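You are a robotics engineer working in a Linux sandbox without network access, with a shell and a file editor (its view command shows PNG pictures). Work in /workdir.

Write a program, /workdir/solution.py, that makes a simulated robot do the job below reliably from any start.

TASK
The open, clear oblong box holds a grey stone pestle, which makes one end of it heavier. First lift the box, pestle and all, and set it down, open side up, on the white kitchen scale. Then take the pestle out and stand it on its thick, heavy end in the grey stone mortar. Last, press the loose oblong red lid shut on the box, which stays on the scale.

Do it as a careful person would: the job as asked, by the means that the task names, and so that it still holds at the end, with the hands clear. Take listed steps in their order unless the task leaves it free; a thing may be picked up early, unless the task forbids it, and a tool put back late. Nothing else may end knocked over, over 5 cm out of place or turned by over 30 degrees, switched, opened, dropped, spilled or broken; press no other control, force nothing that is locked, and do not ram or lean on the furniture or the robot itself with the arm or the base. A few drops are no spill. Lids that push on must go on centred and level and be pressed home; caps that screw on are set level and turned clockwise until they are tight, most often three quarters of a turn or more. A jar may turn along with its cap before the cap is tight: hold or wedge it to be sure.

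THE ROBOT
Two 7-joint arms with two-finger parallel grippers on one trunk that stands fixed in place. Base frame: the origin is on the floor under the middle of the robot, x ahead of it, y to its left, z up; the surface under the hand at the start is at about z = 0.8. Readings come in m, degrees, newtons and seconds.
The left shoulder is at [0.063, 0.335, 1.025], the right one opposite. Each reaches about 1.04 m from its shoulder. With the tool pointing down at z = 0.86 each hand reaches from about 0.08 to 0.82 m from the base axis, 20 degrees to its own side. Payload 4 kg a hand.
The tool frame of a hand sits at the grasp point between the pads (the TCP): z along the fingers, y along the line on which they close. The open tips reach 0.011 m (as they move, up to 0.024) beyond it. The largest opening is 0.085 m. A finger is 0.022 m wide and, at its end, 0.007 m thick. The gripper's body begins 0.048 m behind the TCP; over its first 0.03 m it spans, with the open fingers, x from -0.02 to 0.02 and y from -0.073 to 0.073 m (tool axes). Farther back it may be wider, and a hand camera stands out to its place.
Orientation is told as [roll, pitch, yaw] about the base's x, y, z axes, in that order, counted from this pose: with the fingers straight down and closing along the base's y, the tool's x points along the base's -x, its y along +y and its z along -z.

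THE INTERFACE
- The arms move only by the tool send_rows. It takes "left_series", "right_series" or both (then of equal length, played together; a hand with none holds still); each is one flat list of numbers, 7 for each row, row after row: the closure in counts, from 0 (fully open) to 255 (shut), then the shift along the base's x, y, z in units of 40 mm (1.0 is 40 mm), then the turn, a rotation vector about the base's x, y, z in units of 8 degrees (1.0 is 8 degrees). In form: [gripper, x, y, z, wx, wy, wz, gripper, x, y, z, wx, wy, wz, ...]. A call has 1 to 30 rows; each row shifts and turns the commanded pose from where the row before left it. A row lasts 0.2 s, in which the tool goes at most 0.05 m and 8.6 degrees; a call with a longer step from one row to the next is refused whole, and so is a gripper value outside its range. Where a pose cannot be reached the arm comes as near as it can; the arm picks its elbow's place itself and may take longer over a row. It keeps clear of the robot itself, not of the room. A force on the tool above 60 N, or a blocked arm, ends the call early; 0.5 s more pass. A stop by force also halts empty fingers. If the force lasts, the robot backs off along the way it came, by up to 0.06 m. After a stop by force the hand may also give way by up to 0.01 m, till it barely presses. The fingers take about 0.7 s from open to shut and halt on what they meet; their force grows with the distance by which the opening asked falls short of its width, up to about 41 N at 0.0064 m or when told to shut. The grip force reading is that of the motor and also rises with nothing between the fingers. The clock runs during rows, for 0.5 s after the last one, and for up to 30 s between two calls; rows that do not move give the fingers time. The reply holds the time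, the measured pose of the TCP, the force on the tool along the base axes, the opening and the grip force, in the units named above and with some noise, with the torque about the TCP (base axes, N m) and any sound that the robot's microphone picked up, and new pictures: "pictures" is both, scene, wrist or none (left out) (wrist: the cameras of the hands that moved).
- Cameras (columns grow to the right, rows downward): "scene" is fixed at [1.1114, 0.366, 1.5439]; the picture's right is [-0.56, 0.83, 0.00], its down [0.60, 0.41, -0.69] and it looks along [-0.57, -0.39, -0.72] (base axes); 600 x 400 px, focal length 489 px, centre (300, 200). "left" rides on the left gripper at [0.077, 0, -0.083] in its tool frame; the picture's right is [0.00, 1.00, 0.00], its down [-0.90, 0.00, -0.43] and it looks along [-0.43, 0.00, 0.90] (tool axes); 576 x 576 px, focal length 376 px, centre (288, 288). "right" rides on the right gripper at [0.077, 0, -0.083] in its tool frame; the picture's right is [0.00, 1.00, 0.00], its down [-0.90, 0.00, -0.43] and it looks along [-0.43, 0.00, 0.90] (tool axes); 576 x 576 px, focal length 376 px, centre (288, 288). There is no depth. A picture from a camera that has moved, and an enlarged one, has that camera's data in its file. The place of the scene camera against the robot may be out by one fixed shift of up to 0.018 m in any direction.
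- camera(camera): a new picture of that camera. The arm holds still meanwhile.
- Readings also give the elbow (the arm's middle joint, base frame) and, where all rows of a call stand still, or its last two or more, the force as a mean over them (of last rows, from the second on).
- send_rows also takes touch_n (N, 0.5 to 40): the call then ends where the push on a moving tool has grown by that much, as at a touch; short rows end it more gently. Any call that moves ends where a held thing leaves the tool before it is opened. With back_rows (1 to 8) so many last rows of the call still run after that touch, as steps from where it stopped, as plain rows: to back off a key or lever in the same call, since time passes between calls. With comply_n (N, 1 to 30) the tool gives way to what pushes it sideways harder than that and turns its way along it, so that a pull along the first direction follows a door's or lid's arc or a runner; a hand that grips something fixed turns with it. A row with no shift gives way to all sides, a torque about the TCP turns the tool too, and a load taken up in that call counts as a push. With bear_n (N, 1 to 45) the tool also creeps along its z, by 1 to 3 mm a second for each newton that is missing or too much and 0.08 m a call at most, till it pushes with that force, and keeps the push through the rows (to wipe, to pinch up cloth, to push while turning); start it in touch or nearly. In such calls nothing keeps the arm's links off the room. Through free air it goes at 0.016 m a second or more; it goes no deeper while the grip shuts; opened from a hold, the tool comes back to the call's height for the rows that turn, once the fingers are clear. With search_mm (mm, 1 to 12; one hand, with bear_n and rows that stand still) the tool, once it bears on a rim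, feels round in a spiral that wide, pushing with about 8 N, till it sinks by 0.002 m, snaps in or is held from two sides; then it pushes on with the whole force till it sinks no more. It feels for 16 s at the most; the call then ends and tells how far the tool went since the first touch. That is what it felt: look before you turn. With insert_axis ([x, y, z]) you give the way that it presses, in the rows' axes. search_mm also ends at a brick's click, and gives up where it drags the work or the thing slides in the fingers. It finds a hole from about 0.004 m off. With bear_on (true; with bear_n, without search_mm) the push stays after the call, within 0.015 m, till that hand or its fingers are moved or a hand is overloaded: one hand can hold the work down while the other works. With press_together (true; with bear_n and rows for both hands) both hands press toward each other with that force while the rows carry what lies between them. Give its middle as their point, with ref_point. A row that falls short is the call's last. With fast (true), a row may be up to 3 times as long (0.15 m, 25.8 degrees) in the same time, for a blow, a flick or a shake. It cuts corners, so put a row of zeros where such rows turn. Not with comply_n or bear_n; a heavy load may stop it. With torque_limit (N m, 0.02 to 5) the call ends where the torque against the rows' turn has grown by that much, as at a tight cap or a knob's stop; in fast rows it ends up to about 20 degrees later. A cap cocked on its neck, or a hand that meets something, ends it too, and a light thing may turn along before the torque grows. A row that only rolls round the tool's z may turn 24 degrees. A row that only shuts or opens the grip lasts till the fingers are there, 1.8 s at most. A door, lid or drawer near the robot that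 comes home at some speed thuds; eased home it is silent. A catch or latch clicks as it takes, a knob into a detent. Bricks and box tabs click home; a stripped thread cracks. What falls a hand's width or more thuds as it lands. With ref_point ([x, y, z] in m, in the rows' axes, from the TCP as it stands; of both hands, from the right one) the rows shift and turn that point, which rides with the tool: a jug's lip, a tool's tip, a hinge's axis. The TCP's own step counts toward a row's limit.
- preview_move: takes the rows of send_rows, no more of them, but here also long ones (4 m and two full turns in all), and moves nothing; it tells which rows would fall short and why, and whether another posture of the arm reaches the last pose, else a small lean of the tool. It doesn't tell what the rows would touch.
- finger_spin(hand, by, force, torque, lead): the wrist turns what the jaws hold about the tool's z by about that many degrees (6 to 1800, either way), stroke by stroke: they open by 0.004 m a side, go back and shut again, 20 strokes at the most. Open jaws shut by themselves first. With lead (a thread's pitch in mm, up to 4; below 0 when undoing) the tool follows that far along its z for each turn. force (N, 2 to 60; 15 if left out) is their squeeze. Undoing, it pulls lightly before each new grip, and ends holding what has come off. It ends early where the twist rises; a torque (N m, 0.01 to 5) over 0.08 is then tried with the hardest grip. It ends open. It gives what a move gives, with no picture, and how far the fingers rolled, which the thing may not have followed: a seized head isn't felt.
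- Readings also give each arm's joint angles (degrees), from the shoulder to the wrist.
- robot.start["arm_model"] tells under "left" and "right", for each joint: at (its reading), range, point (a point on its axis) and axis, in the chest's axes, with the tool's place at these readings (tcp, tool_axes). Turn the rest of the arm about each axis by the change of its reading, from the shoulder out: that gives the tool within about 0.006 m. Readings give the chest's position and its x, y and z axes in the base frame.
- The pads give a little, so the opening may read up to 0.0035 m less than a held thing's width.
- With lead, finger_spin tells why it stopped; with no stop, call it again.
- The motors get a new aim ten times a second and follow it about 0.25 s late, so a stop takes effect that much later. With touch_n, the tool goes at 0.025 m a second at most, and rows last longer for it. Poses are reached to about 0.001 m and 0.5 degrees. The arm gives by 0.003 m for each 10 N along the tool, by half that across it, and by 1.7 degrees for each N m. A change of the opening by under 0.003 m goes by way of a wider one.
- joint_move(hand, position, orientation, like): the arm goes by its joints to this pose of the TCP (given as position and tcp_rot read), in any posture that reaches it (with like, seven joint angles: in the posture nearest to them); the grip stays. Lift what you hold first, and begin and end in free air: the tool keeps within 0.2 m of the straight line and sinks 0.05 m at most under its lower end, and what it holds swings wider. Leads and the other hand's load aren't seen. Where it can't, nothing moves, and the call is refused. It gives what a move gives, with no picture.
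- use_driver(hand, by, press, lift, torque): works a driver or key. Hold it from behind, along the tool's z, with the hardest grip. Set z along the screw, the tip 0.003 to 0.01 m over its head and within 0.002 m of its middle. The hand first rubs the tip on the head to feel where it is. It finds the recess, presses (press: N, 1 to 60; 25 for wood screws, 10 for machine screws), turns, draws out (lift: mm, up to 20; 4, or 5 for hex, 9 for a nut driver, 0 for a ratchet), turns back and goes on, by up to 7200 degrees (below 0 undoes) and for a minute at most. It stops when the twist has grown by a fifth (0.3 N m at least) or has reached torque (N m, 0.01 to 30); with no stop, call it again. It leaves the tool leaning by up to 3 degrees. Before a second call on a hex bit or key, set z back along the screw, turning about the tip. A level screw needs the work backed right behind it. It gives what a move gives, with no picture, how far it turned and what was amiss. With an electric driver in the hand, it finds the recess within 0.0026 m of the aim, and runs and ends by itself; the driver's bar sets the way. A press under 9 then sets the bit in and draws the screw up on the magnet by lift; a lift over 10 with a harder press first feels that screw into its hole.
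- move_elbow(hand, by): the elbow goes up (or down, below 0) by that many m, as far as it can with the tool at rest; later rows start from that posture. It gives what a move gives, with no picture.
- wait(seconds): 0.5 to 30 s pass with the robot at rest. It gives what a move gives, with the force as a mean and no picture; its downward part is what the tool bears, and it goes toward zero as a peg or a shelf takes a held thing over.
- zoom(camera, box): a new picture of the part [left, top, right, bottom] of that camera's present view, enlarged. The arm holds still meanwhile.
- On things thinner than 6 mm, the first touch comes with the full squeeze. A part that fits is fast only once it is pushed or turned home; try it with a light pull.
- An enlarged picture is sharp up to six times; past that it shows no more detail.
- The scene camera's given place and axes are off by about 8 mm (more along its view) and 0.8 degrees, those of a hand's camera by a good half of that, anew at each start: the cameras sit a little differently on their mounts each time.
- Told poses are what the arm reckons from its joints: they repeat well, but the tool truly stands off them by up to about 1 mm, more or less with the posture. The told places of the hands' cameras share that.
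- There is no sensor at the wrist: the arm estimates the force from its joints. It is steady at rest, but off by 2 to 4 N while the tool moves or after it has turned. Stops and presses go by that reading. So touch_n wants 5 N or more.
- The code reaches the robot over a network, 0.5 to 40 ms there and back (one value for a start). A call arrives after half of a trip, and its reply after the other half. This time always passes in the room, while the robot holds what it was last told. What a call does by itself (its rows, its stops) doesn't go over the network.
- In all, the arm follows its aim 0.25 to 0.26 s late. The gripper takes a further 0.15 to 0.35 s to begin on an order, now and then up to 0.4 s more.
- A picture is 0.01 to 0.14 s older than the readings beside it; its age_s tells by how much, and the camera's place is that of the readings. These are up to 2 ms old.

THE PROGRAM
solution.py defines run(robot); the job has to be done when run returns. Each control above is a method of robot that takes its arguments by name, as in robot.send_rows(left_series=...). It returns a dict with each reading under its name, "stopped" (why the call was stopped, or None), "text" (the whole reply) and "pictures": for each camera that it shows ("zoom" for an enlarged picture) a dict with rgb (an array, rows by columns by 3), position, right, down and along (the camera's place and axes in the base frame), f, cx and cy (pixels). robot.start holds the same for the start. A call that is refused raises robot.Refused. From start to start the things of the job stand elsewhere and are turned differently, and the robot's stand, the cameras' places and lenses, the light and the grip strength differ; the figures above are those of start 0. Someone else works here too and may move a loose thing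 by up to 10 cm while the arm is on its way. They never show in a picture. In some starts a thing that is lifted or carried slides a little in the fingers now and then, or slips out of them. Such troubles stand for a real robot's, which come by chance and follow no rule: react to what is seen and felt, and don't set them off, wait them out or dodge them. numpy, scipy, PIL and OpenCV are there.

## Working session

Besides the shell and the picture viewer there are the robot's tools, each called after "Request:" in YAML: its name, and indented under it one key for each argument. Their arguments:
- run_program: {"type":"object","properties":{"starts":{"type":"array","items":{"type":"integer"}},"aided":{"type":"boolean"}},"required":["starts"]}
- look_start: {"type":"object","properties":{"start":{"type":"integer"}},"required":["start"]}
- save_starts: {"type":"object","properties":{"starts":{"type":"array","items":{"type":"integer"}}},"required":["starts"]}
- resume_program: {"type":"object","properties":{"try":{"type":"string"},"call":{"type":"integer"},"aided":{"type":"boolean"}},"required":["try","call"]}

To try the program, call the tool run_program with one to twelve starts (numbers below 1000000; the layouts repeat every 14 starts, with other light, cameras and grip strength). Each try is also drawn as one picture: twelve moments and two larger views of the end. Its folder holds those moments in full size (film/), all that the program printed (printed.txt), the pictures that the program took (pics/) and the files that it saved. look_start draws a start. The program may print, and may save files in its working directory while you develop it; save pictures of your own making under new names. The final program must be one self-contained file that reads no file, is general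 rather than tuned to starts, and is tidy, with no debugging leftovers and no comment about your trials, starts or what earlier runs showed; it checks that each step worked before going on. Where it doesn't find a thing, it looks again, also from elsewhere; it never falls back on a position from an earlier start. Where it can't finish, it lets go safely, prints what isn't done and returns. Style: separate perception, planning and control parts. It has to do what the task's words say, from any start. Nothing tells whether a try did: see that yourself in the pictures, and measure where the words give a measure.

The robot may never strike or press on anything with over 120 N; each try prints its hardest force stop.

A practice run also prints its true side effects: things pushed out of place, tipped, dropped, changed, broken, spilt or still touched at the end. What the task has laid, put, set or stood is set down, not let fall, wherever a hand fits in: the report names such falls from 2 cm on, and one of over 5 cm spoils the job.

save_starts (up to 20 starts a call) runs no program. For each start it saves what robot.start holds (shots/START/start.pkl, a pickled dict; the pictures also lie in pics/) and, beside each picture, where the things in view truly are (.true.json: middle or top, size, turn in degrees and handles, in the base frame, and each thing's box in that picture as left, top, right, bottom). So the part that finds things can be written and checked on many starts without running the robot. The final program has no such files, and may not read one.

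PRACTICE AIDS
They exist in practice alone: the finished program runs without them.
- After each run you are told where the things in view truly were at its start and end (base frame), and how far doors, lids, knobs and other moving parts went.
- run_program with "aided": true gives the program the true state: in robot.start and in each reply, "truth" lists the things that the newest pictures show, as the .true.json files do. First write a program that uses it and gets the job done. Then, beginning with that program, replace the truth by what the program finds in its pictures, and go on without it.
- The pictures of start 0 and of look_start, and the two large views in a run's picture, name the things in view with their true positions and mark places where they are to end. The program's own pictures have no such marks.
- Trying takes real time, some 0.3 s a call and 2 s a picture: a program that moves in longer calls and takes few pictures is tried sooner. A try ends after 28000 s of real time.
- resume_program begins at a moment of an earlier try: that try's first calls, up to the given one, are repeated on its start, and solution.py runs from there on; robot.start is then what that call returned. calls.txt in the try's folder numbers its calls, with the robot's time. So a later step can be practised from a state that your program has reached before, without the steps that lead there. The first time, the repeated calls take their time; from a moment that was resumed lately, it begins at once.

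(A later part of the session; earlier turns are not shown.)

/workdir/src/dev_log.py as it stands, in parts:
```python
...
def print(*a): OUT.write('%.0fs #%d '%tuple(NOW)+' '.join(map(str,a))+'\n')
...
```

```bash
cd /workdir; cat src/c2_paths.py; cat src/b4_rim.py
```

```text
Route = namedtuple("Route", "cost hand index posture")


def best_route(hands, paths, extra=0, then=None, fresh_camera=0):
    """The hand, the path and the first posture that cost least.

    `then` holds paths and their costs, one of which the same hand has to take afterwards;
    `fresh_camera` is the cost of a hand whose camera is not checked yet.
    """
    best = Route(np.inf, None, None, None)
    for hand in hands:
        costs, postures, _ = hand.arm.routes(paths, hand.posture)
        costs += extra + hand.handicap + fresh_camera * (hand.mount is None)
        if then:
            costs += (hand.arm.routes(then[0])[0] + then[1]).min()
        if costs.min() < best.cost:
            best = Route(costs.min(), hand, costs.argmin(), postures[costs.argmin()])
    if best.hand is None:
        raise Trouble("it is out of reach")
    return best


def crowding(paths, obstacles, balls=HAND_BALLS):
    """For each path, a cost that grows as the balls that ride on it pass close to obstacles."""
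    paths = np.asarray(paths)
    starts, ends = paths[:, :-1].reshape(-1, 4, 4), paths[:, 1:].reshape(-1, 4, 4)
    poses = np.array([between(starts, ends, share) for share in np.linspace(0, 1, 6)])
    centres = balls[:, :3] @ np.swapaxes(poses[..., :3, :3], -1, -2) + poses[..., None, :3, 3]
    gaps = KDTree(obstacles).query(centres, distance_upper_bound=0.1)[0] - balls[:, 3]
    gaps = gaps.reshape(6, len(paths), -1, len(balls)).min((0, 2))
    return 4 * (np.maximum(0, 1 - gaps / 0.03) ** 2).sum(1)


def overhead(pose, floor):
    """The pose, raised till all of the hand is above the floor."""
    return raised(pose, max(0, floor - apply(pose, HAND_OUTLINE)[:, 2].min()))


def parking_paths(arm):
    """Places beside the arm's own shoulder, out of the other arm's way."""
    spot = shift(*arm.shoulder) @ shift(0.2, np.copysign(0.17, arm.shoulder[1]), 0.13)
    return [[spot @ aim(heading, 0)] for heading in range(0, 360, 45)]


def calibration_paths(spot):
    """Views of one spot from different sides and distances."""
    stations = ((0.3, -55, 0, 0), (0.45, 0, 18, 12), (0.31, 0, -18, -12), (0.45, 55, 0, 0))
    return [[looking_at(spot, distance, aim(heading, 0) @ spin("xyz", [roll, 9 + pitch, yaw]))
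             for distance, yaw, pitch, roll in stations] for heading in range(0, 360, 30)]


def stereo_paths(target, distance, slant, floor):
    """Pairs of poses side by side that look at the target, best at that slant, and their costs."""
    step = shift(y=0.0075 + distance / 16)
    paths, costs = [], []
    for lean in (0, 15, 30, 45):
        for heading in bearing(target) + np.array([-35, 0, 35] if lean else [0]):
            for turn in range(0, 360, 45):
                pose = looking_at(target, distance, aim(heading, lean) @ spin("yz", [9, turn]))
                pose = overhead(pose, floor)
                paths.append([pose @ np.linalg.inv(step), pose @ step])
                too_high = apart(pose, looking_at(target, distance, pose))[0]
                costs.append(abs(lean - slant) / 30 + 20 * too_high)
    return paths, np.array(costs)


def box_grip(load, flip, lean):
    """The tool astride the long wall, by the load's weight and clear of it; in the box's frame."""
    weight, thick_end = apply(load, [[0.014, 0, 0], [0.05, 0, 0]])
    return shift(0.8 * weight[0], -np.copysign(0.041, thick_end[1]), -0.007) @ aim(flip, lean)


def box_path(box, spot, grip, floor):
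    """Viewing the box, over it, at it, lifted, over the spot, down on it, and clear again.

    A box that stands on the scale already is barely lifted.
    """
    pick, place = box @ grip, spot @ grip
    height = spot[2, 3] + (0.014 if stands_level(box, spot[2, 3]) else 0.038)
    return [overhead(looking_at(box[:3, 3], 0.24, pick), floor), pick @ shift(z=-0.056), pick,
            levelled(box, height) @ grip, levelled(spot, height) @ grip, place,
            overhead(place, floor)]


def pestle_grips(pestle):
    """The tool in the pestle's frame: from above if it lies, from any side if it is propped up."""
    propped = pestle[2, 0] < -0.6
    hold = shift(-0.035 if propped else -0.005) @ aim(0, 16) @ shift(z=-0.0125)
    return [spin("x", roll) @ hold for roll in (range(0, 360, 20) if propped else [0])]


def pestle_pick_path(pick, floor):
    """Over the pestle, facing it, at it, and lifted."""
    facing = pick @ shift(z=-0.07)
    return [overhead(facing, floor), facing, pick, overhead(pick, floor + 0.02)]


def pestle_stand_paths(grip, mortar, floor):
    """For each heading: behind the mortar, over it, in it, backed off, and clear again."""
    paths = []
    for heading in bearing(mortar[:3, 3]) + np.arange(105, 256, 5):
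        upright = shift(z=PESTLE_HALF - MORTAR_DEPTH) @ spin("z", heading) @ spin("y", 90)
        place = mortar @ upright @ grip
        place[:2, 3] -= 0.008 * unit(place[:2, 2])
        back = place @ shift(z=-0.09)
        paths.append([overhead(back, floor), raised(place, MORTAR_DEPTH + 0.045), place, back,
                      overhead(back, floor)])
    return paths


def pestle_costs(hands, places, mortar, obstacles, floor):
    """What it would cost to take the pestle to the mortar from each of these places."""
    grip = pestle_grips(places[0])[0]
    picks = [pestle_pick_path(pestle @ grip, floor) for pestle in places]
    stands = pestle_stand_paths(grip, mortar, floor)
    costs = [hand.arm.routes(picks)[0] + crowding(picks, obstacles) + hand.handicap
             + (hand.arm.routes(stands)[0] + crowding(stands, obstacles)).min() for hand in hands]
    return np.minimum(np.min(costs, axis=0), 30)


def box_options(hands, box, load, scale, mortar, obstacles, floor):
    """Ways to take the box to the scale, as (spot, grip), with their paths and costs.

    The load is the pestle's pose in the box, or None; the costs count its way out too.
    """
    spots = [pan(scale) @ shift(z=BOX_HEIGHT) @ spin("z", yaw) for yaw in range(0, 360, 30)]
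    if load is None:
        load, onward = np.eye(4), np.zeros(len(spots))
    else:
        onward = pestle_costs(hands, np.array(spots) @ load, mortar, obstacles, floor)
    holds = list(product((0, 180), (0, -15, 15, -30, 30)))
    options = [(spot, box_grip(load, *hold)) for spot in spots for hold in holds]
    paths = [box_path(box, spot, grip, floor) for spot, grip in options]
    costs = np.add.outer(onward, [abs(lean) / 10 for _, lean in holds]).ravel()
    return options, paths, costs + crowding(paths, obstacles)


def pan(scale):
    """The middle of the scale's weighing surface, clear of its display and its key."""
    return scale @ shift(0.018)


def lid_grip(heading, lean):
    """The tool in the lid's frame, astride the raised rim of the short end toward x."""
    depth = LID_RECESS - 0.011 * abs(np.sin(np.radians(lean)))
    return shift(0.079, 0, -depth) @ aim(heading, lean) @ shift(z=-FINGER_TIP)


def hooking_on(seat):
    """The lid's way onto the box, which leaves little play.

    Tilted, the lid hooks its far end over the rim, then one side. It keeps drawing the box along
    while it comes down, so that all of the play is on the side that is still to go on.
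    """
    #          along    across   above  roll  pitch
    stages = [(-0.005, -0.0045, 0.042, 8, -7),
              (-0.005, -0.0045, 0.02, 8, -7),
              (0.002, -0.0045, 0.02, 8, -7),
              (0.004, -0.0045, 0.01, 8, 0),
              (0.004, 0.0025, 0.01, 8, 0),
              (0.004, 0.0055, 0.0, 0, 0)]
    return [seat @ shift(along, across, above - LID_SKIRT) @ spin("xy", angles) @ shift(z=LID_SKIRT)
            for along, across, above, *angles in stages]


def laying_down(seat):
    """The lid's way onto the counter."""
    return [raised(seat, 0.1), seat]


def lid_path(lid, way, grip, floor):
    """Over the way's end, viewing that, viewing the lid, at it, lifted, the way, and clear."""
    pick, place = lid @ grip, way[-1] @ grip
    see_place, see_lid = looking_at(way[-1][:3, 3], 0.22, place), looking_at(lid[:3, 3], 0.22, pick)
    lifted = raised(pick, max(way[0][2, 3] - lid[2, 3] - 0.01, 0.035))
    return [overhead(see_place, floor), see_place, see_lid, pick, lifted,
            *(pose @ grip for pose in way), overhead(place, floor)]


def lid_options(lid, seat, way_to, bystanders, box, floor):
    """Ways to take the lid to the seat, as (lid, seat, grip), with their paths and costs.

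    The lid and the seat are turned so that x points to the end that is held.
    """
    options, paths, costs = [], [], []
    leans = (0, -10, 10, -20, 20, -30)
    for lean, heading, end, turn in product(leans, (90, 270), (0, 180), (0, 180)):
        start, goal, grip = lid @ spin("z", end), seat @ spin("z", turn), lid_grip(heading, lean)
        path = lid_path(start, way_to(goal), grip, floor)
        distance, angle = apart(path[4], path[5])
        options.append((start, goal, grip))
        paths.append(path)
        costs.append(abs(lean) / 15 + abs(lean + 9) / 40 + 2 * distance + angle / 90
                     + crowding([path[4:6]], bystanders, lid_balls(grip))[0])
    return options, paths, costs + crowding(paths, np.vstack([bystanders, box]))


def lid_balls(grip):
    """Balls at the corners of the held lid, in the tool's frame."""
    corners = apply(np.linalg.inv(grip), oblong(0.15, 0.078, 0, -0.015)[::8])
    return np.insert(corners, 3, 0.012, axis=1)


def nudge_paths(lid, floor):
    """Pushes with shut fingers on the side of a cocked lid that hangs low."""
    sides = [lid @ spin("z", turn) @ shift(half + 0.007, 0, -0.012)
             for turn, half in zip((0, 90, 180, 270), (0.0856, 0.049) * 2)]
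    edge = min(sides, key=lambda side: side[2, 0])
    level = shift(*edge[:3, 3]) @ spin("z", bearing(edge[:3, 0]))
    paths = []
    for heading in (90, 270):
        for lean in (0, -15, 15):
            start, end = (level @ shift(out) @ aim(heading, lean) @ shift(z=-FINGER_TIP)
                          for out in (0.008, -0.005))
            paths.append([overhead(start, floor), start, end])
    return paths


def press_paths(lid, floor):
    """Down onto the middle of the lid with shut fingers."""
    spot = shift(*lid[:3, 3]) @ shift(z=FINGER_TIP - LID_RECESS)
    poses = [spot @ aim(heading, 0) for heading in range(0, 360, 45)]
    return [[overhead(pose, floor), pose] for pose in poses]


def is_level(pose):
    return tilt(pose) < 3.5


def stands_level(pose, height):
    return is_level(pose) and abs(pose[2, 3] - height) < 0.009


def on_scale(box, scale):
    return stands_level(box, scale[2, 3] + BOX_HEIGHT) and level_gap(box, pan(scale)) < 0.025


def stands_in(pestle, mortar):
    foot = apply(np.linalg.inv(mortar) @ pestle, [PESTLE_HALF, 0, 0])
    on_floor = np.linalg.norm(foot[:2]) < 0.035 and foot[2] < 0.03 - MORTAR_DEPTH
    return on_floor and pestle[2, 0] < -0.97


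def seated(lid, box):
    proud = lid[2, 3] - box[2, 3] - LID_ON_RIM
    return is_level(lid) and level_gap(lid, box) < 0.03 and -0.005 < proud < 0.003


def rim_stretches(count=28, samples=16):
    """Points along the box's rim in stretches of equal length, and their outward normals."""
    closed = np.vstack([RIM, RIM[:1]])
    way = np.r_[0, np.cumsum(np.linalg.norm(np.diff(closed, axis=0), axis=1))]
    even = np.linspace(0, way[-1], count * samples, endpoint=False)
    points = np.transpose([np.interp(even, way, axis) for axis in closed.T])
    normals = unit(np.cross(np.roll(points, -2, axis=0) - np.roll(points, 2, axis=0), [0, 0, 1]))
    return points.reshape(count, samples, 3), normals.reshape(count, samples, 3)


def backdrop(view, scale):
    """Per pixel: 1 before the counter, -1 before the scale, 0 at its edge and at the fingers."""
    inside = np.zeros(view.clear.shape, np.uint8)
    cv2.fillConvexPoly(inside, cv2.convexHull(np.int32(view.project(apply(scale, SCALE)))), 1)
    edge = cv2.morphologyEx(inside, cv2.MORPH_GRADIENT, np.ones((7, 7)))
    return (1.0 - 2 * inside) * (view.clear & (edge == 0))


def lightening(grey, sigma):
    """Per pixel, the way in which it gets lighter, in units of the grain nearby."""
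    slopes = np.dstack(np.gradient(blurred(grey, sigma)))
    steepness = np.linalg.norm(slopes, axis=2)
    grain = blurred(steepness, 3 * sigma) + 0.3 / sigma
    return slopes / np.hypot(0.5 * steepness, grain)[..., None]


def rough_rims(views, centre, reach, scale):
    """The few best matches for a clear box, which lightens the counter and darkens the scale."""
    grid = level_grid(centre, reach + 0.1, 0.001)
    inward = sum(lightening(view.sample(view.grey, grid), 1)
                 * view.sample(backdrop(view, scale), grid)[..., None] for view in views)
    points, normals = (part.reshape(-1, 3) for part in rim_stretches())
    guesses = []
    for turn in (spin("z", yaw) for yaw in range(0, 180, 2)):
        rows, columns = np.round(apply(turn, points)[:, :2].T / 0.001).astype(int) + 100
        pattern = np.zeros((201, 201, 2), np.float32)
        pattern[rows, columns] = -apply(turn, normals)[:, :2]
        score = cv2.matchTemplate(np.float32(inward), pattern, cv2.TM_CCORR)
        row, column = np.unravel_index(score.argmax(), score.shape)
        guesses.append((score.max(), shift(*grid[row + 100, column + 100]) @ turn))
    return [pose for _, pose in sorted(guesses, key=lambda guess: -guess[0])[:6]]


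def rim_evidence(view, probes, scale):
    """How much each probe looks like the rim's edge: a step on the counter, a line on the scale."""
    profile = np.median(view.sample(view.grey, probes), axis=1)
    sign = np.trunc(1.2 * view.sample(backdrop(view, scale), probes).mean(1))
    step = -ndimage.gaussian_filter1d(profile, 2, axis=1, order=1) * (sign > 0)
    smooth = ndimage.gaussian_filter1d(profile, 1, axis=1)
    line = np.roll(ndimage.black_tophat(smooth, (1, 17)), 3, axis=1) * (sign < 0)
    return (step / (abs(step).max(1, keepdims=True) + 1)
            + line / (line.max(1, keepdims=True) + 1.5)), abs(sign)


def fit_rim(views, pose, scale):
    """Moves the rim in its plane onto the edges nearby; gives how well they agree, and its pose."""
    points, normals = rim_stretches()
    levers = np.dstack([normals[..., :2], np.cross(points, normals)[..., 2] / 0.06]).mean(1)
    offsets = np.arange(-50, 51) * 0.0002
    for step in (0.0006, 0.0002, 0.00005):
        probes = apply(pose, points[:, :, None] + offsets[:, None] * normals[:, :, None])
        evidence, seen = np.mean([rim_evidence(view, probes, scale) for view in views], axis=0)
        moves = (np.indices((25, 25, 17)).reshape(3, -1).T - [12, 12, 8]) * step
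        support = sum(np.interp(moves @ lever, offsets, row)
                      for lever, row in zip(levers, evidence))
        x, y, turn = moves[support.argmax()]
        pose = pose @ twist([x, y, 0, 0, 0, turn / 0.06])
    return support.max() / max(seen[:, 50].sum(), 0.7 * len(points)), pose


def leanings(pose, scale):
    """The ways in which a box about there may lean on the scale's edge; none if it is not near."""
    centre, half = apply(np.linalg.inv(scale), pose[:3, 3]), SCALE.max(0) - 0.01
    outward = scale[:3, :2] @ (centre - np.clip(centre, -half, half))[:2]
    if not 0 < np.linalg.norm(outward) < 0.09:
        return []
    poses = [shift(*pose[:3, 3]) @ spin("zyz", [bearing(pose[:3, 0]) - downhill, lean, downhill])
             for downhill, lean in product(bearing(outward) + np.r_[-30, 0, 30], range(9, 30, 5))]
    counter = scale[2, 3] - SCALE_HEIGHT
    return [raised(pose, counter - apply(pose, FOOT)[:, 2].min()) for pose in poses]


def find_box(views, hint, reach, scale):
    """The box's pose within reach of the hint: on the counter, the scale or both; or None."""
    rim = scale[2, 3] + BOX_HEIGHT
    guesses = rough_rims(views, np.r_[hint[:2, 3], rim - SCALE_HEIGHT], reach, scale)
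    guesses += [hint] + leanings(guesses[0], scale)
    if level_gap(hint, scale) < reach + 0.08:
        guesses += rough_rims(views, np.r_[scale[:2, 3], rim], 0.08, scale)
    fits = [fit_rim(views, guess, scale) for guess in guesses]
    agreement, pose = max(fits, key=lambda fit: fit[0])
    return pose if agreement > 0.38 else None


def hangs_low(view, tool, grip, scale):
    """Whether the held box's rim clearly shows well below where a rigid grip would have it.

    A box that slips in the pinch first slides down to its lip and then swings down about that.
    """
    box, pinch, side = tool @ np.linalg.inv(grip), shift(*grip[:2, 3]), np.sign(grip[1, 3])
    slips = [shift(z=-0.003 * min(step, 9)) @ spin("x", side * (6 + 2 * max(step - 9, 0)))
             for step in range(-2, 27)]
    plays = [shift(0.0015 * along, 0.001 * across) @ spin("y", 4 * pitch)
             for along, across, pitch in product(range(-2, 3), range(-2, 3), range(-5, 6))]
    poses = box @ pinch @ np.vstack(np.array(plays)[:, None] @ slips) @ np.linalg.inv(pinch)
    points, normals = (part[:, ::4].reshape(-1, 3) for part in rim_stretches())
    rims, insides = (band @ np.swapaxes(poses[:, :3, :3], 1, 2) + poses[:, None, :3, 3]
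                     for band in (points, points - 0.001 * normals))
    inward = unit(view.project(insides) - view.project(rims))[..., ::-1]
    sign = view.sample(backdrop(view, scale), rims)
    edges = sign * (view.sample(lightening(view.grey, 3), rims) * inward).sum(2)
    support = (edges - 0.6 * abs(sign)).sum(1)
    low = rims[..., 2].min(1) < box[2, 3] - 0.026
    return support[low].max() > support[~low].max() + 2.5
```

```bash
cd /workdir; cat src/b1_views.py src/c_planning.py; cat src/dev_log.py src/dev_t.py src/dev_model.py tmp/dl2.py; cp tmp/final_v3.py solution.py; python3 -c "print(340%14, 214%14)"
```

```text
# ======================================================================================
# Perception
# ======================================================================================

class View:
    """A picture with the pose of its camera, corrected for how the camera sits on its mount.

    `clear` marks the pixels that fingers with the given opening do not hide.
    """

    def __init__(self, picture, mount=np.eye(4), opening=None):
        self.rgb = np.asarray(picture["rgb"], np.float32)
        self.told = shift(*picture["position"])
        axes = np.transpose([picture["right"], picture["down"], picture["along"]])
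        self.told[:3, :3] = Rotation.from_matrix(axes).as_matrix()
        self.pose = self.told @ mount
        self.lens = np.array([[picture["f"], 0, picture["cx"] - 0.5],
                              [0, picture["f"], picture["cy"] - 0.5], [0, 0, 1]])
        rows, columns = np.indices(self.rgb.shape[:2])
        across = (columns - picture["cx"]) / picture["f"]
        down = (rows - picture["cy"]) / picture["f"]
        self.clear = np.ones(rows.shape, bool)
        if opening is not None:
            self.clear = down < np.select([abs(across) < 3.5 * opening - 0.045, abs(across) < 0.48],
                                          [0.6, 0.06], 0.25)

    @property
    def grey(self):
        return self.rgb.mean(2)

    @property
    def to_rays(self):
        """Takes (column, row, 1) to the direction in which that pixel looks."""
        return self.pose[:3, :3] @ np.linalg.inv(self.lens)

    def project(self, points):
        image = apply(np.linalg.inv(self.pose), points) @ self.lens.T
        return image[..., :2] / np.maximum(image[..., 2:], 1e-3)

    def rays(self, pixels):
        return np.insert(pixels, 2, 1, axis=-1) @ self.to_rays.T

    def at_height(self, pixels, height):
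        """The points at that height which these pixels show."""
        rays = self.rays(np.asarray(pixels, float))
        depth = (height - self.pose[2, 3]) / np.minimum(rays[..., 2], -1e-3)
        return self.pose[:3, 3] + rays * depth[..., None]

    def sample(self, image, points):
        """The image's values where the points show; zero outside of it."""
        pixels = self.project(points).astype(np.float32)
        grid = pixels.reshape(-1, *pixels.shape[-2:])
        values = cv2.remap(image.astype(np.float32), grid, None, cv2.INTER_LINEAR)
        return values.reshape(pixels.shape[:-1] + image.shape[2:])


def level_grid(centre, reach, cell):
    """Points of a level square around the centre; the first index runs along x."""
    steps = np.arange(-round(reach / cell), round(reach / cell) + 1) * cell
    x, y = np.meshgrid(steps, steps, indexing="ij")
    return centre + np.dstack([x, y, 0 * x])


def blurred(image, sigma):
    return cv2.GaussianBlur(image.astype(np.float32), (0, 0), sigma)


def detail(grey):
    return blurred(grey, 0.7) - blurred(grey, 4)


def summit(before, peak, after):
    """Where the parabola through three neighbouring values peaks, from the middle one."""
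    return np.clip(0.5 * (after - before) / np.maximum(2 * peak - before - after, 1e-6), -1, 1)


def counter_matches(first, second, grid, search, half=13):
    """Pairs of pixels that show the same speckles of the counter in two views."""
    tops = [detail(view.sample(view.grey, grid)) for view in (first, second)]
    seen = np.minimum(*(view.sample(view.clear, grid) for view in (first, second)))
    seen = ndimage.minimum_filter(seen, 2 * half + 9) > 0.99
    edge = half + search
    pairs = []
    for i in range(edge, len(grid) - edge, 14):
        for j in range(edge, len(grid) - edge, 14):
            patch = tops[0][i - half:i + half + 1, j - half:j + half + 1]
            grain = np.median(abs(patch))
            if not seen[i, j] or grain < 1.5 or abs(patch).max() > 6 * grain:
                continue
            around = tops[1][i - edge:i + edge + 1, j - edge:j + edge + 1]
            score = cv2.matchTemplate(around, patch, cv2.TM_CCOEFF_NORMED)
            a, b = np.unravel_index(score.argmax(), score.shape)
            if score[a, b] > 0.65 and 0 < min(a, b) and max(a, b) < 2 * search:
                offset = [a - search + summit(*score[a - 1:a + 2, b]),
                          b - search + summit(*score[a, b - 1:b + 2]), 0]
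                pairs.append([grid[i, j], grid[i, j] + offset * (grid[1, 1] - grid[0, 0])])
    pairs = np.reshape(pairs, (-1, 2, 3))
    return first.project(pairs[:, 0]), second.project(pairs[:, 1])


def calibrate(pictures, spot):
    """The hand camera's mount error and the counter's height, from views of it round a spot.

    The arm's told pose may be a little off in each view, which the fit allows for.
    """
    views = [View(picture, opening=0) for picture in pictures]
    mount_spread, arm_spread = [0.004, 0.004, 0.007] + [0.008] * 3, [0.0005] * 3 + [0.0015] * 3
    spread = np.r_[0.02, mount_spread, arm_spread * len(views)]

    def adopt(values):
        for view, slip in zip(views, values[7:].reshape(-1, 6)):
            view.pose = view.told @ twist(values[1:7] + slip)
        return spot[2] + values[0]

    def misfit(values):
        height = adopt(values)
        gaps = [b.project(a.at_height(in_a, height)) - in_b for a, b, in_a, in_b in pairs]
        return np.r_[np.arcsinh(np.vstack(gaps).ravel() / 0.3), values / spread]

    values = np.zeros(len(spread))
    for search in (32, 6):
        grid = level_grid(np.r_[spot[:2], adopt(values)], 0.28, 0.001)
        pairs = [(a, b, *counter_matches(a, b, grid, search))
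                 for i, a in enumerate(views) for b in views[:i]]
        if sum(len(pair[2]) > 15 for pair in pairs) < len(views):
            raise Trouble("too little of the counter shows to check the hand camera")
        values = least_squares(misfit, values, x_scale=spread, ftol=1e-5, max_nfev=25).x
    if np.median(abs(misfit(values))) > 1:
        raise Trouble("the hand camera's views of the counter disagree")
    return twist(values[1:7]), adopt(values)


def align(first, second, spot):
    """Corrects the second view's pose a little, till both agree on the counter round the spot.

    Gives the pixels of the first view where they do.
    """
    in_first, in_second = counter_matches(first, second, level_grid(spot, 0.28, 0.001), 6)
    if len(in_first) < 15:
        raise Trouble("too little of the counter shows to judge depth")
    points, told = first.at_height(in_first, spot[2]), second.pose
    spread = np.array([0.0002] * 3 + [0.0003] * 3)

    def misfit(values):
        second.pose = told @ twist(values)
        gaps = second.project(points) - in_second
        return np.r_[np.arcsinh(gaps.ravel() / 0.3), values / spread]

    misfit(least_squares(misfit, np.zeros(6), x_scale=spread).x)
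    return in_first


# ======================================================================================
# Planning
# ======================================================================================

EASY_REACH, FULL_REACH = 0.85, 0.985         # far out the shoulder can hardly lift the arm
CAMERA_IN_TOOL = np.array([0.077, 0.0, -0.083])
SIGHT_IN_TOOL = unit([-0.16, 0.0, 1.0])      # through the part of the picture free of fingers
HAND_OUTLINE = np.array([[0, 0.05, 0.02], [0, -0.05, 0.02], [0, 0.075, -0.06], [0, -0.075, -0.06],
                         [0.1, 0, -0.08], [-0.055, 0, -0.12], [-0.045, 0, -0.31],
                         [0.045, 0, -0.31]])
HAND_BALLS = np.array([[0, 0.05, -0.065, 0.022], [0, -0.05, -0.065, 0.022],      # x, y, z, radius
                       [0.077, 0, -0.095, 0.025]]
                      + [[0, 0, -back, 0.047] for back in (0.125, 0.175, 0.225, 0.275, 0.325)])
FINGER_TIP = 0.0236                          # beyond the grasp point, with the fingers nearly shut


class Arm:
    """The kinematics of one arm. Postures are rows of seven joint angles."""

    def __init__(self, start, side):
        model = start["arm_model"][side]
        chest = shift(*start["chest position"])
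        chest[:3, :3] = np.transpose(start["chest axes"])
        self.rest = np.array(model["at"])
        self.limits = np.array(model["range"])
        self.points = apply(chest, model["point"])
        self.axes = unit(np.array(model["axis"]) @ chest[:3, :3].T)
        self.cross = np.cross(np.eye(3), self.axes[:, None, :])
        self.tool = shift(*model["tcp"])
        self.tool[:3, :3] = np.transpose(model["tool_axes"])
        self.tool = chest @ self.tool
        self.shoulder = self.points[1]

    def forward(self, postures):
        """The tool poses, and a point on each joint and its axis."""
        count = len(postures)
        angles = np.radians(postures - self.rest)[:, :, None, None]
        turns = (np.eye(3) + np.sin(angles) * self.cross
                 + (1 - np.cos(angles)) * (self.cross @ self.cross))
        chain, link = np.tile(np.eye(4), (2, count, 1, 1))
        points, axes = np.empty((2, count, 7, 3))
        for joint, point in enumerate(self.points):
            points[:, joint] = chain[:, :3, :3] @ point + chain[:, :3, 3]
            axes[:, joint] = chain[:, :3, :3] @ self.axes[joint]
            link[:, :3, :3] = turns[:, joint]
            link[:, :3, 3] = point - turns[:, joint] @ point
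            chain = chain @ link
        return chain @ self.tool, points, axes

    def solve(self, goals, postures, rounds, free=np.ones(7)):
        """Damped least squares from the postures to the goals; also tells which arrived."""
        for _ in range(rounds):
            tools, points, axes = self.forward(postures)
            offset, turn = difference(tools, goals)
            error = np.hstack([offset, 0.3 * np.radians(turn)])[..., None]
            rates = np.dstack([np.cross(axes, tools[:, None, :3, 3] - points), 0.3 * axes])
            rates *= free[:, None]
            gram = rates.transpose(0, 2, 1) @ rates + 1e-4 * np.eye(6)
            change = np.degrees(rates @ np.linalg.solve(gram, error))[..., 0]
            postures = postures + change / np.maximum(1, abs(change).max(1, keepdims=True) / 25)
            postures[:, 3] = np.maximum(postures[:, 3], self.limits[3, 0])
        distance, angle = apart(self.forward(postures)[0], goals)
        return postures, (distance < 0.002) & (angle < 1)

    def strain(self, postures):
        """Grows as joints near their stops and as the elbow swings out of the upright plane."""
        margin = np.minimum(postures - self.limits[:, 0], self.limits[:, 1] - postures)
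        cost = (np.maximum(0, 1 - margin / 35) ** 2).sum(1) * 3 + (postures[:, 2] / 90) ** 2
        return np.where((margin.min(1) < 5) | (postures[:, 1] > 100), np.inf, cost)

    def track(self, paths, postures):
        """Follows each path of poses in straight lines; gives the worst strain and the end."""
        worst = self.strain(postures)
        postures = postures.copy()
        for leg in range(1, paths.shape[1]):
            live = np.flatnonzero(np.isfinite(worst))
            if not len(live):
                break
            start, end = paths[live, leg - 1], paths[live, leg]
            distance, angle = apart(start, end)
            steps = int(max(distance.max() / 0.045, angle.max() / 15)) + 1
            for share in np.arange(1, steps + 1) / steps:
                after, arrived = self.solve(between(start, end, share), postures[live], 3)
                hurry = np.maximum(0, abs(after - postures[live]).max(1) / 18 - 1)
                cost = np.where(arrived, self.strain(after) + hurry, np.inf)
                worst[live] = np.maximum(worst[live], cost)
                postures[live] = after
        return worst, postures

    def routes(self, paths, near=None):
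        """For each path of poses: its cost, and the best postures at its start and its end."""
        paths = np.asarray(paths)
        seeds = np.array([[0, 45, swivel, 70, roll, bend, 0] for swivel in (-45, -20, 0, 20, 45)
                          for roll, bend in ((0, 60), (0, -40), (90, 45), (-90, 45))], float)
        tiled = np.repeat(paths, len(seeds), axis=0)
        postures = np.tile(seeds, (len(paths), 1))
        outward = tiled[:, 0, :3, 3] - self.shoulder
        postures[:, 0] = self.axes[0, 2] * bearing(outward.T) - postures[:, 2] / 2
        postures, arrived = self.solve(tiled[:, 0], postures, 18, np.array([1, 1, 0, 1, 1, 1, 1]))
        postures = (postures + 180) % 360 - 180
        cost, ends = np.full(len(tiled), np.inf), postures.copy()
        if arrived.any():
            cost[arrived], ends[arrived] = self.track(tiled[arrived], postures[arrived])
        reach = np.linalg.norm(tiled[:, :, :2, 3] - self.shoulder[:2], axis=2).max(1)
        cost += (np.maximum(0, reach - EASY_REACH) / 0.09) ** 3
        cost[reach >= FULL_REACH] = np.inf
        if near is not None:
            cost += abs(postures - near).max(1) / 300
        best = cost.reshape(len(paths), -1).argmin(1) + len(seeds) * np.arange(len(paths))
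        return cost[best], postures[best], ends[best]

    def lowest(self, postures):
        """The height of the lowest part of the hand on the way through these postures."""
        way = np.vstack([np.linspace(a, b, 16) for a, b in zip(postures, postures[1:])])
        tools = self.forward(way)[0]
        return (tools[:, 2, :3] @ HAND_OUTLINE.T + tools[:, 2, 3:]).min()

    def transit(self, start, end, floor):
        """Postures from start to end, in short hops that keep the hand above the floor."""
        floor = min(floor, self.lowest([start, start]), self.lowest([end, end])) - 0.015
        for lift in (0, 8, 16, 24, 32):
            middle = (start + end) / 2 - lift * np.array([0, 1, 0, 0, 0, 0, 0])
            corners = [start, middle, end] if lift else [start, end]
            if self.lowest(corners) > floor:
                break
        else:
            raise Trouble("there is no high way between two postures")
        hops = []
        for a, b in zip(corners, corners[1:]):
            count = int((abs(b - a) / [80, 80, 80, 80, 110, 70, 180]).max()) + 1
            hops += list(np.linspace(a, b, count + 1)[1:])
        return hops


def looking_at(target, distance, tool):
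    """The tool's pose, shifted till its camera has the target in clear view."""
    return shift(*(target - apply(tool, CAMERA_IN_TOOL + distance * SIGHT_IN_TOOL))) @ tool


import builtins, io, pickle, time, traceback
np.set_printoptions(linewidth=200, precision=4, suppress=True)
OUT=io.StringIO(); LOG=[]; TRUTH={}; NOW=[0,0]
def print(*a): OUT.write('%.0fs #%d '%tuple(NOW)+' '.join(map(str,a))+'\n')
_call=Link.call
def call(self,name,**a):
    r=_call(self,name,**a); NOW[0]=self.readings['time']; NOW[1]+=1
    for t in r.get('truth') or []: TRUTH[t['name']]=t
    if r.get('stopped'): print('   stop',name,r['stopped'][11:100])
    return r
Link.call=call
def TT(n):
    t=TRUTH.get({'box':'food box','scale':'kitchen scale pan'}.get(n,n))
    if not t: return None
    if n=='box': return shift(*t['centre'])@spin('z',t['yaw'])@shift(z=0.0305)
    if n=='lid': return shift(*t['centre'])@spin('z',t['yaw'])@shift(z=0.0088)
    if n=='pestle': return shift(*t['centre'])@spin('z',t['yaw'])@spin('y',-t['tilt'])
    if n=='mortar': return shift(*(t.get('top') or t['centre'])[:2],0.89)
    if n=='scale': return shift(*t['top'])@spin('z',t['yaw']+90)@shift(-0.018)
def show(n,P):
    if P is None: return f'{n} NONE'
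    s=f'{n} {P[:3,3]} yaw {bearing(P[:3,0]):.1f} tilt {tilt(P):.1f}'; T=TT(n)
    if T is not None: s+=f'  err {((P[:3,3]-T[:3,3])*1e3).round(1)} {(bearing(P[:3,0])-bearing(T[:3,0])+90)%180-90:.1f} true tilt {TRUTH.get({"box":"food box"}.get(n,n),{}).get("tilt")}'
    return s
_picture=Hand.picture
def picture(self):
    p=_picture(self); q=dict(p); q['rgb']=cv2.imencode('.png',p['rgb'])[1]
    LOG.append(dict(n=NOW[1],side=self.side,pic=q,truth=dict(TRUTH),pose=self.pose,width=self.width,mount=self.mount)); return p
Hand.picture=picture
def wrap(owner,name,after):
    f=owner[name] if isinstance(owner,dict) else getattr(owner,name)
    def g(*a,**k):
        t0=time.process_time(); r=f(*a,**k); after(r,time.process_time()-t0,*a); return r
    g.__name__=name
    owner.__setitem__(name,g) if isinstance(owner,dict) else setattr(owner,name,g)
G=globals()
wrap(Workplace,'recognise',lambda r,t,s,n,sight,hint,reach:print('see',show(n,r),'far' if reach>0.2 else '','(%.1fs)'%t))
wrap(G,'calibrate',lambda r,t,*a:print('calibrate',(r[0][:3,3]*1e3).round(1),Rotation.from_matrix(r[0][:3,:3]).as_rotvec(degrees=True).round(2),round(r[1],4),'(%.1fs)'%t))
def sagged(r,t,v,tool,grip,scale):
    b=TRUTH.get('food box'); LOG[-1].update(tag='lifted',grip=grip,scale=scale,s=0)
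    true=b and tool[2,3]+0.007-(b['centre'][2]+0.0305*np.cos(np.radians(b['tilt']))-0.045*np.sin(np.radians(b['tilt'])))
    print('  sag',r,'true',true and round(true,4),'width',LOG[-1]['width'],'side',np.sign(grip[1,3]),'toolx',round((tool@np.linalg.inv(grip))[:3,0]@tool[:3,0]))
wrap(G,'hangs_low',sagged)
wrap(G,'follow_lid',lambda r,t,*a:print('follow',show('lid',r)))
wrap(G,'find_box',lambda r,t,v,h,reach,s:reach<0.05 and print('recheck',show('box',r)))
wrap(G,'best_route',lambda r,t,h,p,*a:print('  route',r.hand.side,'%d/%d cost %.2f (%.1fs)'%(r.index,len(p),r.cost,t)))
wrap(Hand,"feel",lambda r,t,h,p,f,*a:print('  feel',f,r,((h.pose[:3,3]-np.reshape(p,(-1,4,4))[-1][:3,3])*1e3).round(1),'F',h.reading('wrist_force')))
wrap(Hand,'press',lambda r,t,h,f:print('  press',np.round(r,4)))
def state(r,t,*a):
    l,b=TRUTH.get('lid'),TRUTH.get('food box')
    if l and b: print('   truth lid',l['centre'],l['yaw'],l['tilt'],'box',b['centre'],b['yaw'],b['tilt'])
wrap(Job,'carry_lid',state)
wrap(Hand,'grip',lambda r,t,h,o:o==0 and print('  shut',h.width))
def lag(what):
    def after(r,t,h,*a):
        d,an=difference(h.aimed,h.pose)
        if np.linalg.norm(d)>0.004 or np.linalg.norm(an)>2: print('  lag',what,h.side,(d*1e3).round(0),an.round(0),'at',h.aimed[:3,3],'q',h.posture,'want',a[0] if what=='hop' else '')
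    return after
wrap(Hand,'hop',lag('hop')); wrap(Hand,'follow',lag('follow'))
for n in ('box_onto_scale','pestle_into_mortar','lid_onto_box','shut_box','nudge'): wrap(Job,n,lambda r,t,*a,n=n:print('STEP',n,r))
_run=run
def run(robot):
    for t in robot.start.get('truth') or []: TRUTH[t['name']]=t
    try: _run(robot)
    except Exception: traceback.print_exc(file=OUT); builtins.print('CRASH')
    pickle.dump(LOG,open('log.pkl','wb')); open('out.txt','w').write(OUT.getvalue()); builtins.print(OUT.getvalue().splitlines()[-1])

def PEEK(job, hand, seat, grip, over):
    if PEEK.done: return
    PEEK.done = True
    away = -np.sign(grip[1, 0])
    for along, across in [(-0.04, 0.02), (-0.04, 0), (-0.04, -0.02), (0, -0.02), (0, 0.02), (0, 0.06), (-0.04, 0.06), (-0.08, 0.06), (-0.08, 0.02), (-0.08, -0.02), (-0.06, 0.02), (-0.04, 0.04)]:
        hand.move(seat @ shift(along, away * across, 0.042) @ grip, speed=0.1)
        hand.view()
        LOG[-1].update(tag="peek", along=along, across=across, away=away, seat=seat, grip=grip, scale=job.things["scale"])
    hand.move(over, speed=0.1)
    check_hold(hand, "lid")
PEEK.done = False

MODEL={'arm_model': {'left': {'at': [28.89, 28.11, 58.75, 81.82, -23.93, 83.34, -150.38], 'range': [[-175.0, 175.0], [-126.0, 126.0], [-175.0, 175.0], [2.0, 145.0], [-175.0, 175.0], [-117.0, 117.0], [-175.0, 175.0]], 'point': [[0.06, 0.33, -0.1284], [0.0626, 0.3347, 0.0], [0.1525, 0.2924, 0.1856], [0.2419, 0.2393, 0.3686], [0.4246, 0.3361, 0.3417], [0.5162, 0.3878, 0.3294], [0.5162, 0.3877, 0.1619]], 'axis': [[0.0, 0.0, -1.0], [0.4832, 0.8755, 0.0], [0.4125, -0.2277, 0.882], [-0.4096, 0.8185, 0.4028], [0.8641, 0.4897, -0.1165], [-0.4931, 0.87, 0.0], [-0.0004, -0.0002, -1.0]], 'slides': [False, False, False, False, False, False, False], 'tcp': [0.5161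, 0.3876, 0.0199], 'tool_axes': [[-1.0, 0.0013, 0.0004], [0.0013, 1.0, -0.0002], [-0.0004, -0.0002, -1.0]]}, 'right': {'at': [19.1, 21.97, -18.54, 78.54, 6.81, 80.53, 142.48], 'range': [[-175.0, 175.0], [-126.0, 126.0], [-175.0, 175.0], [2.0, 145.0], [-175.0, 175.0], [-117.0, 117.0], [-175.0, 175.0]], 'point': [[0.06, -0.33, -0.1284], [0.0618, -0.3351, 0.0], [0.1382, -0.3154, 0.1951], [0.2088, -0.2845, 0.391], [0.3682, -0.1542, 0.3577], [0.451, -0.0904, 0.3404], [0.4508, -0.0899, 0.173]], 'axis': [[0.0, 0.0, 1.0], [-0.3272, 0.9449, 0.0], [-0.3535, -0.1224, -0.9274], [-0.589, 0.7994, 0.119], [-0.7825, -0.6008, 0.1633], [-0.6088, 0.7934, 0.0019], [0.0001, -0.0023, 1.0]], 'slides': [False, False, False, False, False, False, False], 'tcp': [0.4508, -0.0895, 0.0309], 'tool_axes': [[-1.0, 0.0003, 0.0001], [0.0003, 1.0, 0.0023], [-0.0001, 0.0023, -1.0]]}}, 'chest position': [-0.0, -0.0, 1.0248], 'chest axes': [[1.0, 0.0002, 0.0], [-0.0002, 1.0, 0.0], [0.0, 0.0, 1.0]]}
import pickle,glob,time,sys,os
import numpy as np
np.set_printoptions(linewidth=200,precision=4,suppress=True)
for f in ['src/a_common.py']+sorted(glob.glob('src/b[0-9]*.py'))+['src/c_planning.py','src/c2_paths.py']: exec(compile(open(f).read(),f,'exec'))
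def load(run):
    run=glob.glob('runs/%s*'%run)[0]
    L=pickle.load(open(run+'/log.pkl','rb'))
    for e in L:
        e['pic']['rgb']=cv2.imdecode(e['pic']['rgb'],1)
    return L
def V(e): return View(e['pic'],e['mount'] if e['mount'] is not None else np.eye(4),e['width'])
def pair(L,n):
    i=[k for k,e in enumerate(L) if e['n']==n][0]
    return [V(L[i-1]),V(L[i])],L[i]
def TT(e,n):
    t=e['truth'].get({'box':'food box','scale':'kitchen scale pan'}.get(n,n))
    if not t: return None
    if n=='box': return shift(*t['centre'])@spin('z',t['yaw'])@shift(z=0.0305)
    if n=='lid': return shift(*t['centre'])@spin('z',t['yaw'])@shift(z=0.0088)
    if n=='pestle': return shift(*t['centre'])@spin('z',t['yaw'])@spin('y',-t['tilt'])
    if n=='mortar': return shift(*(t.get('top') or t['centre'])[:2],0.89)
    if n=='scale': return shift(*t['top'])@spin('z',t['yaw']+90)@shift(-0.018)
def save(name,ims,cols,size=None):
    ims=[np.clip(np.dstack([i]*3) if i.ndim==2 else i,0,255).astype(np.uint8) for i in ims]
    if size: ims=[cv2.resize(i,(size,round(size*i.shape[0]/i.shape[1])),interpolation=cv2.INTER_AREA) for i in ims]
    h=max(i.shape[0] for i in ims); w=max(i.shape[1] for i in ims); rows=-(-len(ims)//cols)
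    o=np.zeros((rows*h,cols*w,3),np.uint8)
    for k,i in enumerate(ims): o[k//cols*h:k//cols*h+i.shape[0],k%cols*w:k%cols*w+i.shape[1]]=i
    cv2.imwrite(name,o[...,::-1])
def dots(v,P,col=(0,255,0),im=None):
    im=v.rgb.copy() if im is None else im
    for x,y in v.project(P[:,:3]):
        if 0<=x<im.shape[1]-0.5 and 0<=y<im.shape[0]-0.5: im[int(round(y)),int(round(x))]=col
    return im
4 4
```

Request:
run_program:
  starts: [340]

```text
start 340: the program ran to its end; ended at 481 s after 301 calls; force stops 0; side effects: none; picture: runs/072_start340/film.png
truly, at the start (base frame, m): food box middle [0.717, 0.155, 0.83], turned -139.0 degrees; kitchen scale pan top [0.593, -0.055, 0.818], turned -135.0 degrees; pestle middle [0.717, 0.153, 0.843], turned -130.0 degrees; tongs middle [0.417, -0.184, 0.815], turned -43.0 degrees; kitchen scale tare button middle [0.48, -0.02, 0.819], slid to -0.0 (shut 0.0, open 0.002); kitchen scale middle [0.58, -0.042, 0.809], turned -135.0 degrees; soup spoon middle [0.605, -0.265, 0.809], turned -131.0 degrees; bean tub lid middle [0.781, -0.237, 0.897], turned -135.0 degrees; steel mixing bowl middle [0.693, -0.41, 0.845], turned -135.0 degrees; bean tub middle [0.781, -0.237, 0.85], turned -135.0 degrees
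truly, at the end (base frame, m): food box middle [0.595, -0.059, 0.848], turned -74.0 degrees; pestle middle [0.983, -0.11, 0.899], turned 8.0 degrees; bean tub lid middle [0.781, -0.237, 0.897], turned -135.0 degrees; starch tub lid middle [0.898, -0.332, 0.897], turned -135.0 degrees; bean tub middle [0.781, -0.237, 0.85], turned -135.0 degrees; mortar middle [0.994, -0.109, 0.845], turned 133.0 degrees; starch tub middle [0.898, -0.332, 0.85], turned -135.0 degrees; lid middle [0.596, -0.059, 0.879], turned -74.0 degrees; kitchen scale middle [0.58, -0.042, 0.809], turned -135.0 degrees; soup spoon middle [0.605, -0.265, 0.809], turned -131.0 degrees
truly, parts that move: kitchen scale tare button slides from 0 (shut) to 2 (open) mm: -0 at the start, -0 to -0 on the way, -0 at the end
box_onto_scale: the box hangs too low in the fingers to clear the scale
pestle_into_mortar: the right hand was stopped in row 7 (right hand): the held thing left the tool; the commanded pose is now the measured one
shut_box: the left hand was stopped in row 8 (left hand): the held thing left the tool; the commanded pose is now the measured one
shut_box: the left hand was stopped in row 7 (left hand): the held thing left the tool; the commanded pose is now the measured one
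The job is done.
```

```bash
cd /workdir; sed -n 1,75p runs/071_start214*/out.txt | cut -c1-220; sed -n 100,120p runs/071_start214*/calls.txt | cut -c1-260
```

```text
0s #1   route right 2/80 cost 2.56 (0.8s)
0s #1   route right 8/12 cost 0.90 (0.1s)
0s #1   route left 2/8 cost 0.79 (0.0s)
19s #16 calibrate [ 1.5 -4.   0.5] [-0.34 -0.2  -0.18] 0.7997 (2.7s)
19s #16   route right 4/80 cost 0.07 (0.4s)
27s #22 see scale [ 0.5824 -0.0413  0.8177] yaw -44.9 tilt 0.0  err [ 2.1  0.9 -0.3] 0.1 true tilt None  (0.1s)
27s #22   route right 53/80 cost 1.07 (0.7s)
34s #28 see mortar NONE far (0.1s)
34s #28   route right 77/80 cost 1.61 (0.6s)
42s #34 see mortar [ 0.9971 -0.1082  0.8897] yaw 0.0 tilt 0.0  err [ 3.1  0.8 -0.3] 0.0 true tilt 0 far (0.2s)
42s #34   route right 52/80 cost 0.30 (0.6s)
50s #40 see mortar [ 0.9964 -0.108   0.8897] yaw 0.0 tilt 0.0  err [ 2.4  1.  -0.3] 0.0 true tilt 0  (0.1s)
50s #40   route right 42/80 cost 1.10 (0.7s)
59s #46 see box [0.7177 0.1542 0.8604] yaw 40.9 tilt 0.0  err [ 0.7  0.2 -0.1] -0.1 true tilt 0 far (9.4s)
59s #46   route right 19/80 cost 0.66 (0.9s)
78s #52 see box [0.7183 0.1551 0.8604] yaw 40.7 tilt 0.0  err [ 1.3  1.1 -0.1] -0.3 true tilt 0  (3.1s)
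78s #52 see pestle [0.7187 0.154  0.8414] yaw -130.1 tilt 20.1  err [ 1.7  1.  -1.6] -0.1 true tilt 18  (1.6s)
78s #52   route right 3/80 cost 0.11 (0.9s)
90s #58 see scale [ 0.5817 -0.0416  0.8177] yaw -45.0 tilt 0.0  err [ 1.5  0.7 -0.3] 0.0 true tilt None  (0.1s)
90s #58   route left 116/120 cost 4.33 (2.0s)
90s #58   route left 6/12 cost 2.38 (0.1s)
90s #58   route right 3/8 cost 0.54 (0.0s)
122s #74 calibrate [ 0.3  2.2 -2.9] [-0.47  0.26 -0.03] 0.7999 (3.1s)
132s #77 recheck box [0.7181 0.1552 0.8604] yaw 40.9 tilt 0.0  err [ 1.1  1.2 -0.1] -0.1 true tilt 0
139s #80   feel 8 False [-0.8 -0.3 -0.7] F [1.  1.  0.4]
140s #81   shut 0.0073
143s #84   sag False true 0.0092 width 0.0073 side 1.0 toolx 1
150s #86   lag follow left [ 2. -0.  8.] [-0.  1.  0.] at [ 0.6313 -0.0334  0.8694] q [ 17.4  53.8 -23.1  58.3   8.5  59.8  41.1] want 
151s #87   feel 14 True [ 0.7 -0.8  7.6] F [0.8 1.2 2.4]
153s #88 STEP box_onto_scale False
153s #88   route left 5/80 cost 0.18 (0.7s)
162s #96 see box [ 0.5963 -0.0538  0.8784] yaw -73.8 tilt 0.0  err [ 0.3  1.2 -0.1] 0.2 true tilt 0  (3.8s)
162s #96 see pestle [ 0.5954 -0.0539  0.8589] yaw 115.2 tilt 20.0  err [ 0.4  0.1 -2.1] 0.2 true tilt 18  (1.7s)
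162s #96 STEP box_onto_scale True
162s #96   route right 52/80 cost 0.64 (0.6s)
162s #96   route left 5/8 cost 0.58 (0.0s)
178s #103 see mortar [ 0.996  -0.1079  0.8899] yaw 0.0 tilt 0.0  err [ 2.   1.1 -0.1] 0.0 true tilt 0  (0.2s)
178s #103   route right 3/80 cost 0.10 (0.8s)
187s #109 see pestle [ 0.5967 -0.0539  0.8596] yaw 115.4 tilt 20.0  err [ 1.7  0.1 -1.4] 0.4 true tilt 18  (1.7s)
187s #109   route right 0/1 cost 1.95 (0.5s)
200s #113    stop send_rows row 4 (right hand): the force on the tool changed by as much as was asked; the commanded 
200s #113   feel 8 True [  8.  -16.5  26. ] F [-0.7 -1.2  0. ]
201s #114 pestle_into_mortar: the fingers met something on their way to the pestle
201s #114   route right 53/80 cost 0.30 (0.7s)
211s #123 see mortar [ 0.9966 -0.1081  0.8899] yaw 0.0 tilt 0.0  err [ 2.6  0.9 -0.1] 0.0 true tilt 0  (0.2s)
211s #123   route right 4/80 cost 0.11 (0.9s)
220s #129 see pestle [ 0.5971 -0.0522  0.8597] yaw 115.9 tilt 19.9  err [ 2.1  0.8 -1.3] -0.1 true tilt 18  (1.9s)
220s #129   route right 0/1 cost 1.82 (0.5s)
231s #133    stop send_rows row 4 (right hand): the force on the tool changed by as much as was asked; the commanded 
231s #133   feel 8 True [  8.  -15.8  26.4] F [-1.2 -1.2 -2.1]
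232s #134 pestle_into_mortar: the fingers met something on their way to the pestle
232s #134   route right 53/80 cost 0.30 (0.7s)
242s #143 see mortar [ 0.9969 -0.1081  0.8899] yaw 0.0 tilt 0.0  err [ 2.9  0.9 -0.1] 0.0 true tilt 0  (0.1s)
242s #143   route right 4/80 cost 0.11 (0.6s)
250s #149 see pestle [ 0.5971 -0.0495  0.8594] yaw 116.6 tilt 19.9  err [ 2.1 -0.5 -1.6] -0.4 true tilt 18  (1.6s)
250s #149   route right 0/1 cost 1.88 (0.4s)
261s #153    stop send_rows row 4 (right hand): the force on the tool changed by as much as was asked; the commanded 
261s #153   feel 8 True [  8.6 -16.8  26.6] F [ 0.  -0.4  0.6]
263s #154 pestle_into_mortar: the fingers met something on their way to the pestle
263s #154   route right 53/80 cost 0.30 (0.6s)
274s #163 see mortar [ 0.9965 -0.108   0.8899] yaw 0.0 tilt 0.0  err [ 2.5  1.  -0.1] 0.0 true tilt 0  (0.1s)
274s #163   route right 4/80 cost 0.11 (0.6s)
281s #169 see pestle [ 0.5972 -0.0461  0.8597] yaw 117.3 tilt 19.9  err [ 2.2  0.9 -1.3] 0.3 true tilt 18  (0.9s)
281s #169   route right 0/1 cost 1.93 (0.2s)
290s #173    stop send_rows row 4 (right hand): the force on the tool changed by as much as was asked; the commanded 
290s #173   feel 8 True [  8.8 -16.5  26.6] F [-0.2 -1.2  1.4]
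291s #174 pestle_into_mortar: the fingers met something on their way to the pestle
291s #174   route right 53/80 cost 0.30 (0.4s)
301s #183 see mortar [ 0.9966 -0.1081  0.8899] yaw 0.0 tilt 0.0  err [ 2.6  0.9 -0.1] 0.0 true tilt 0  (0.1s)
301s #183   route right 4/80 cost 0.11 (0.4s)
308s #189 see pestle [ 0.5971 -0.0447  0.8592] yaw 117.8 tilt 19.8  err [ 2.1  0.3 -1.8] -0.2 true tilt 18  (0.9s)
308s #189   route right 0/1 cost 1.98 (0.2s)
316s #193    stop send_rows row 4 (right hand): the force on the tool changed by as much as was asked; the commanded 
316s #193   feel 8 True [ 10.1 -16.1  27.1] F [0.5 0.8 1.4]
317s #194 pestle_into_mortar: the fingers met something on their way to the pestle
100 176.4 s camera
101 177.3 s send_rows
102 178.4 s wait
103 178.4 s camera
104 183.6 s joint_move
105 184.6 s wait
106 184.6 s camera
107 185.5 s send_rows
108 186.6 s wait
109 186.6 s camera
110 195.7 s joint_move
111 197.0 s send_rows
112 198.5 s send_rows
113 199.8 s send_rows
114 200.7 s send_rows
115 202.9 s send_rows
116 204.8 s joint_move
117 206.7 s joint_move
118 208.0 s send_rows
119 209.0 s wait
120 209.0 s camera
```

```bash
cd /workdir; ls runs/071_start214*/ runs/071_start214*/film
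```

```text
runs/071_start214/:
calls.txt
film
film.png
log.pkl
out.txt
pics
printed.txt
solution.py

runs/071_start214/film:
00_0s.png
01_13s.png
02_31s.png
03_55s.png
04_98s.png
05_118s.png
06_155s.png
07_196s.png
08_230s.png
09_271s.png
10_321s.png
11_374s.png
```

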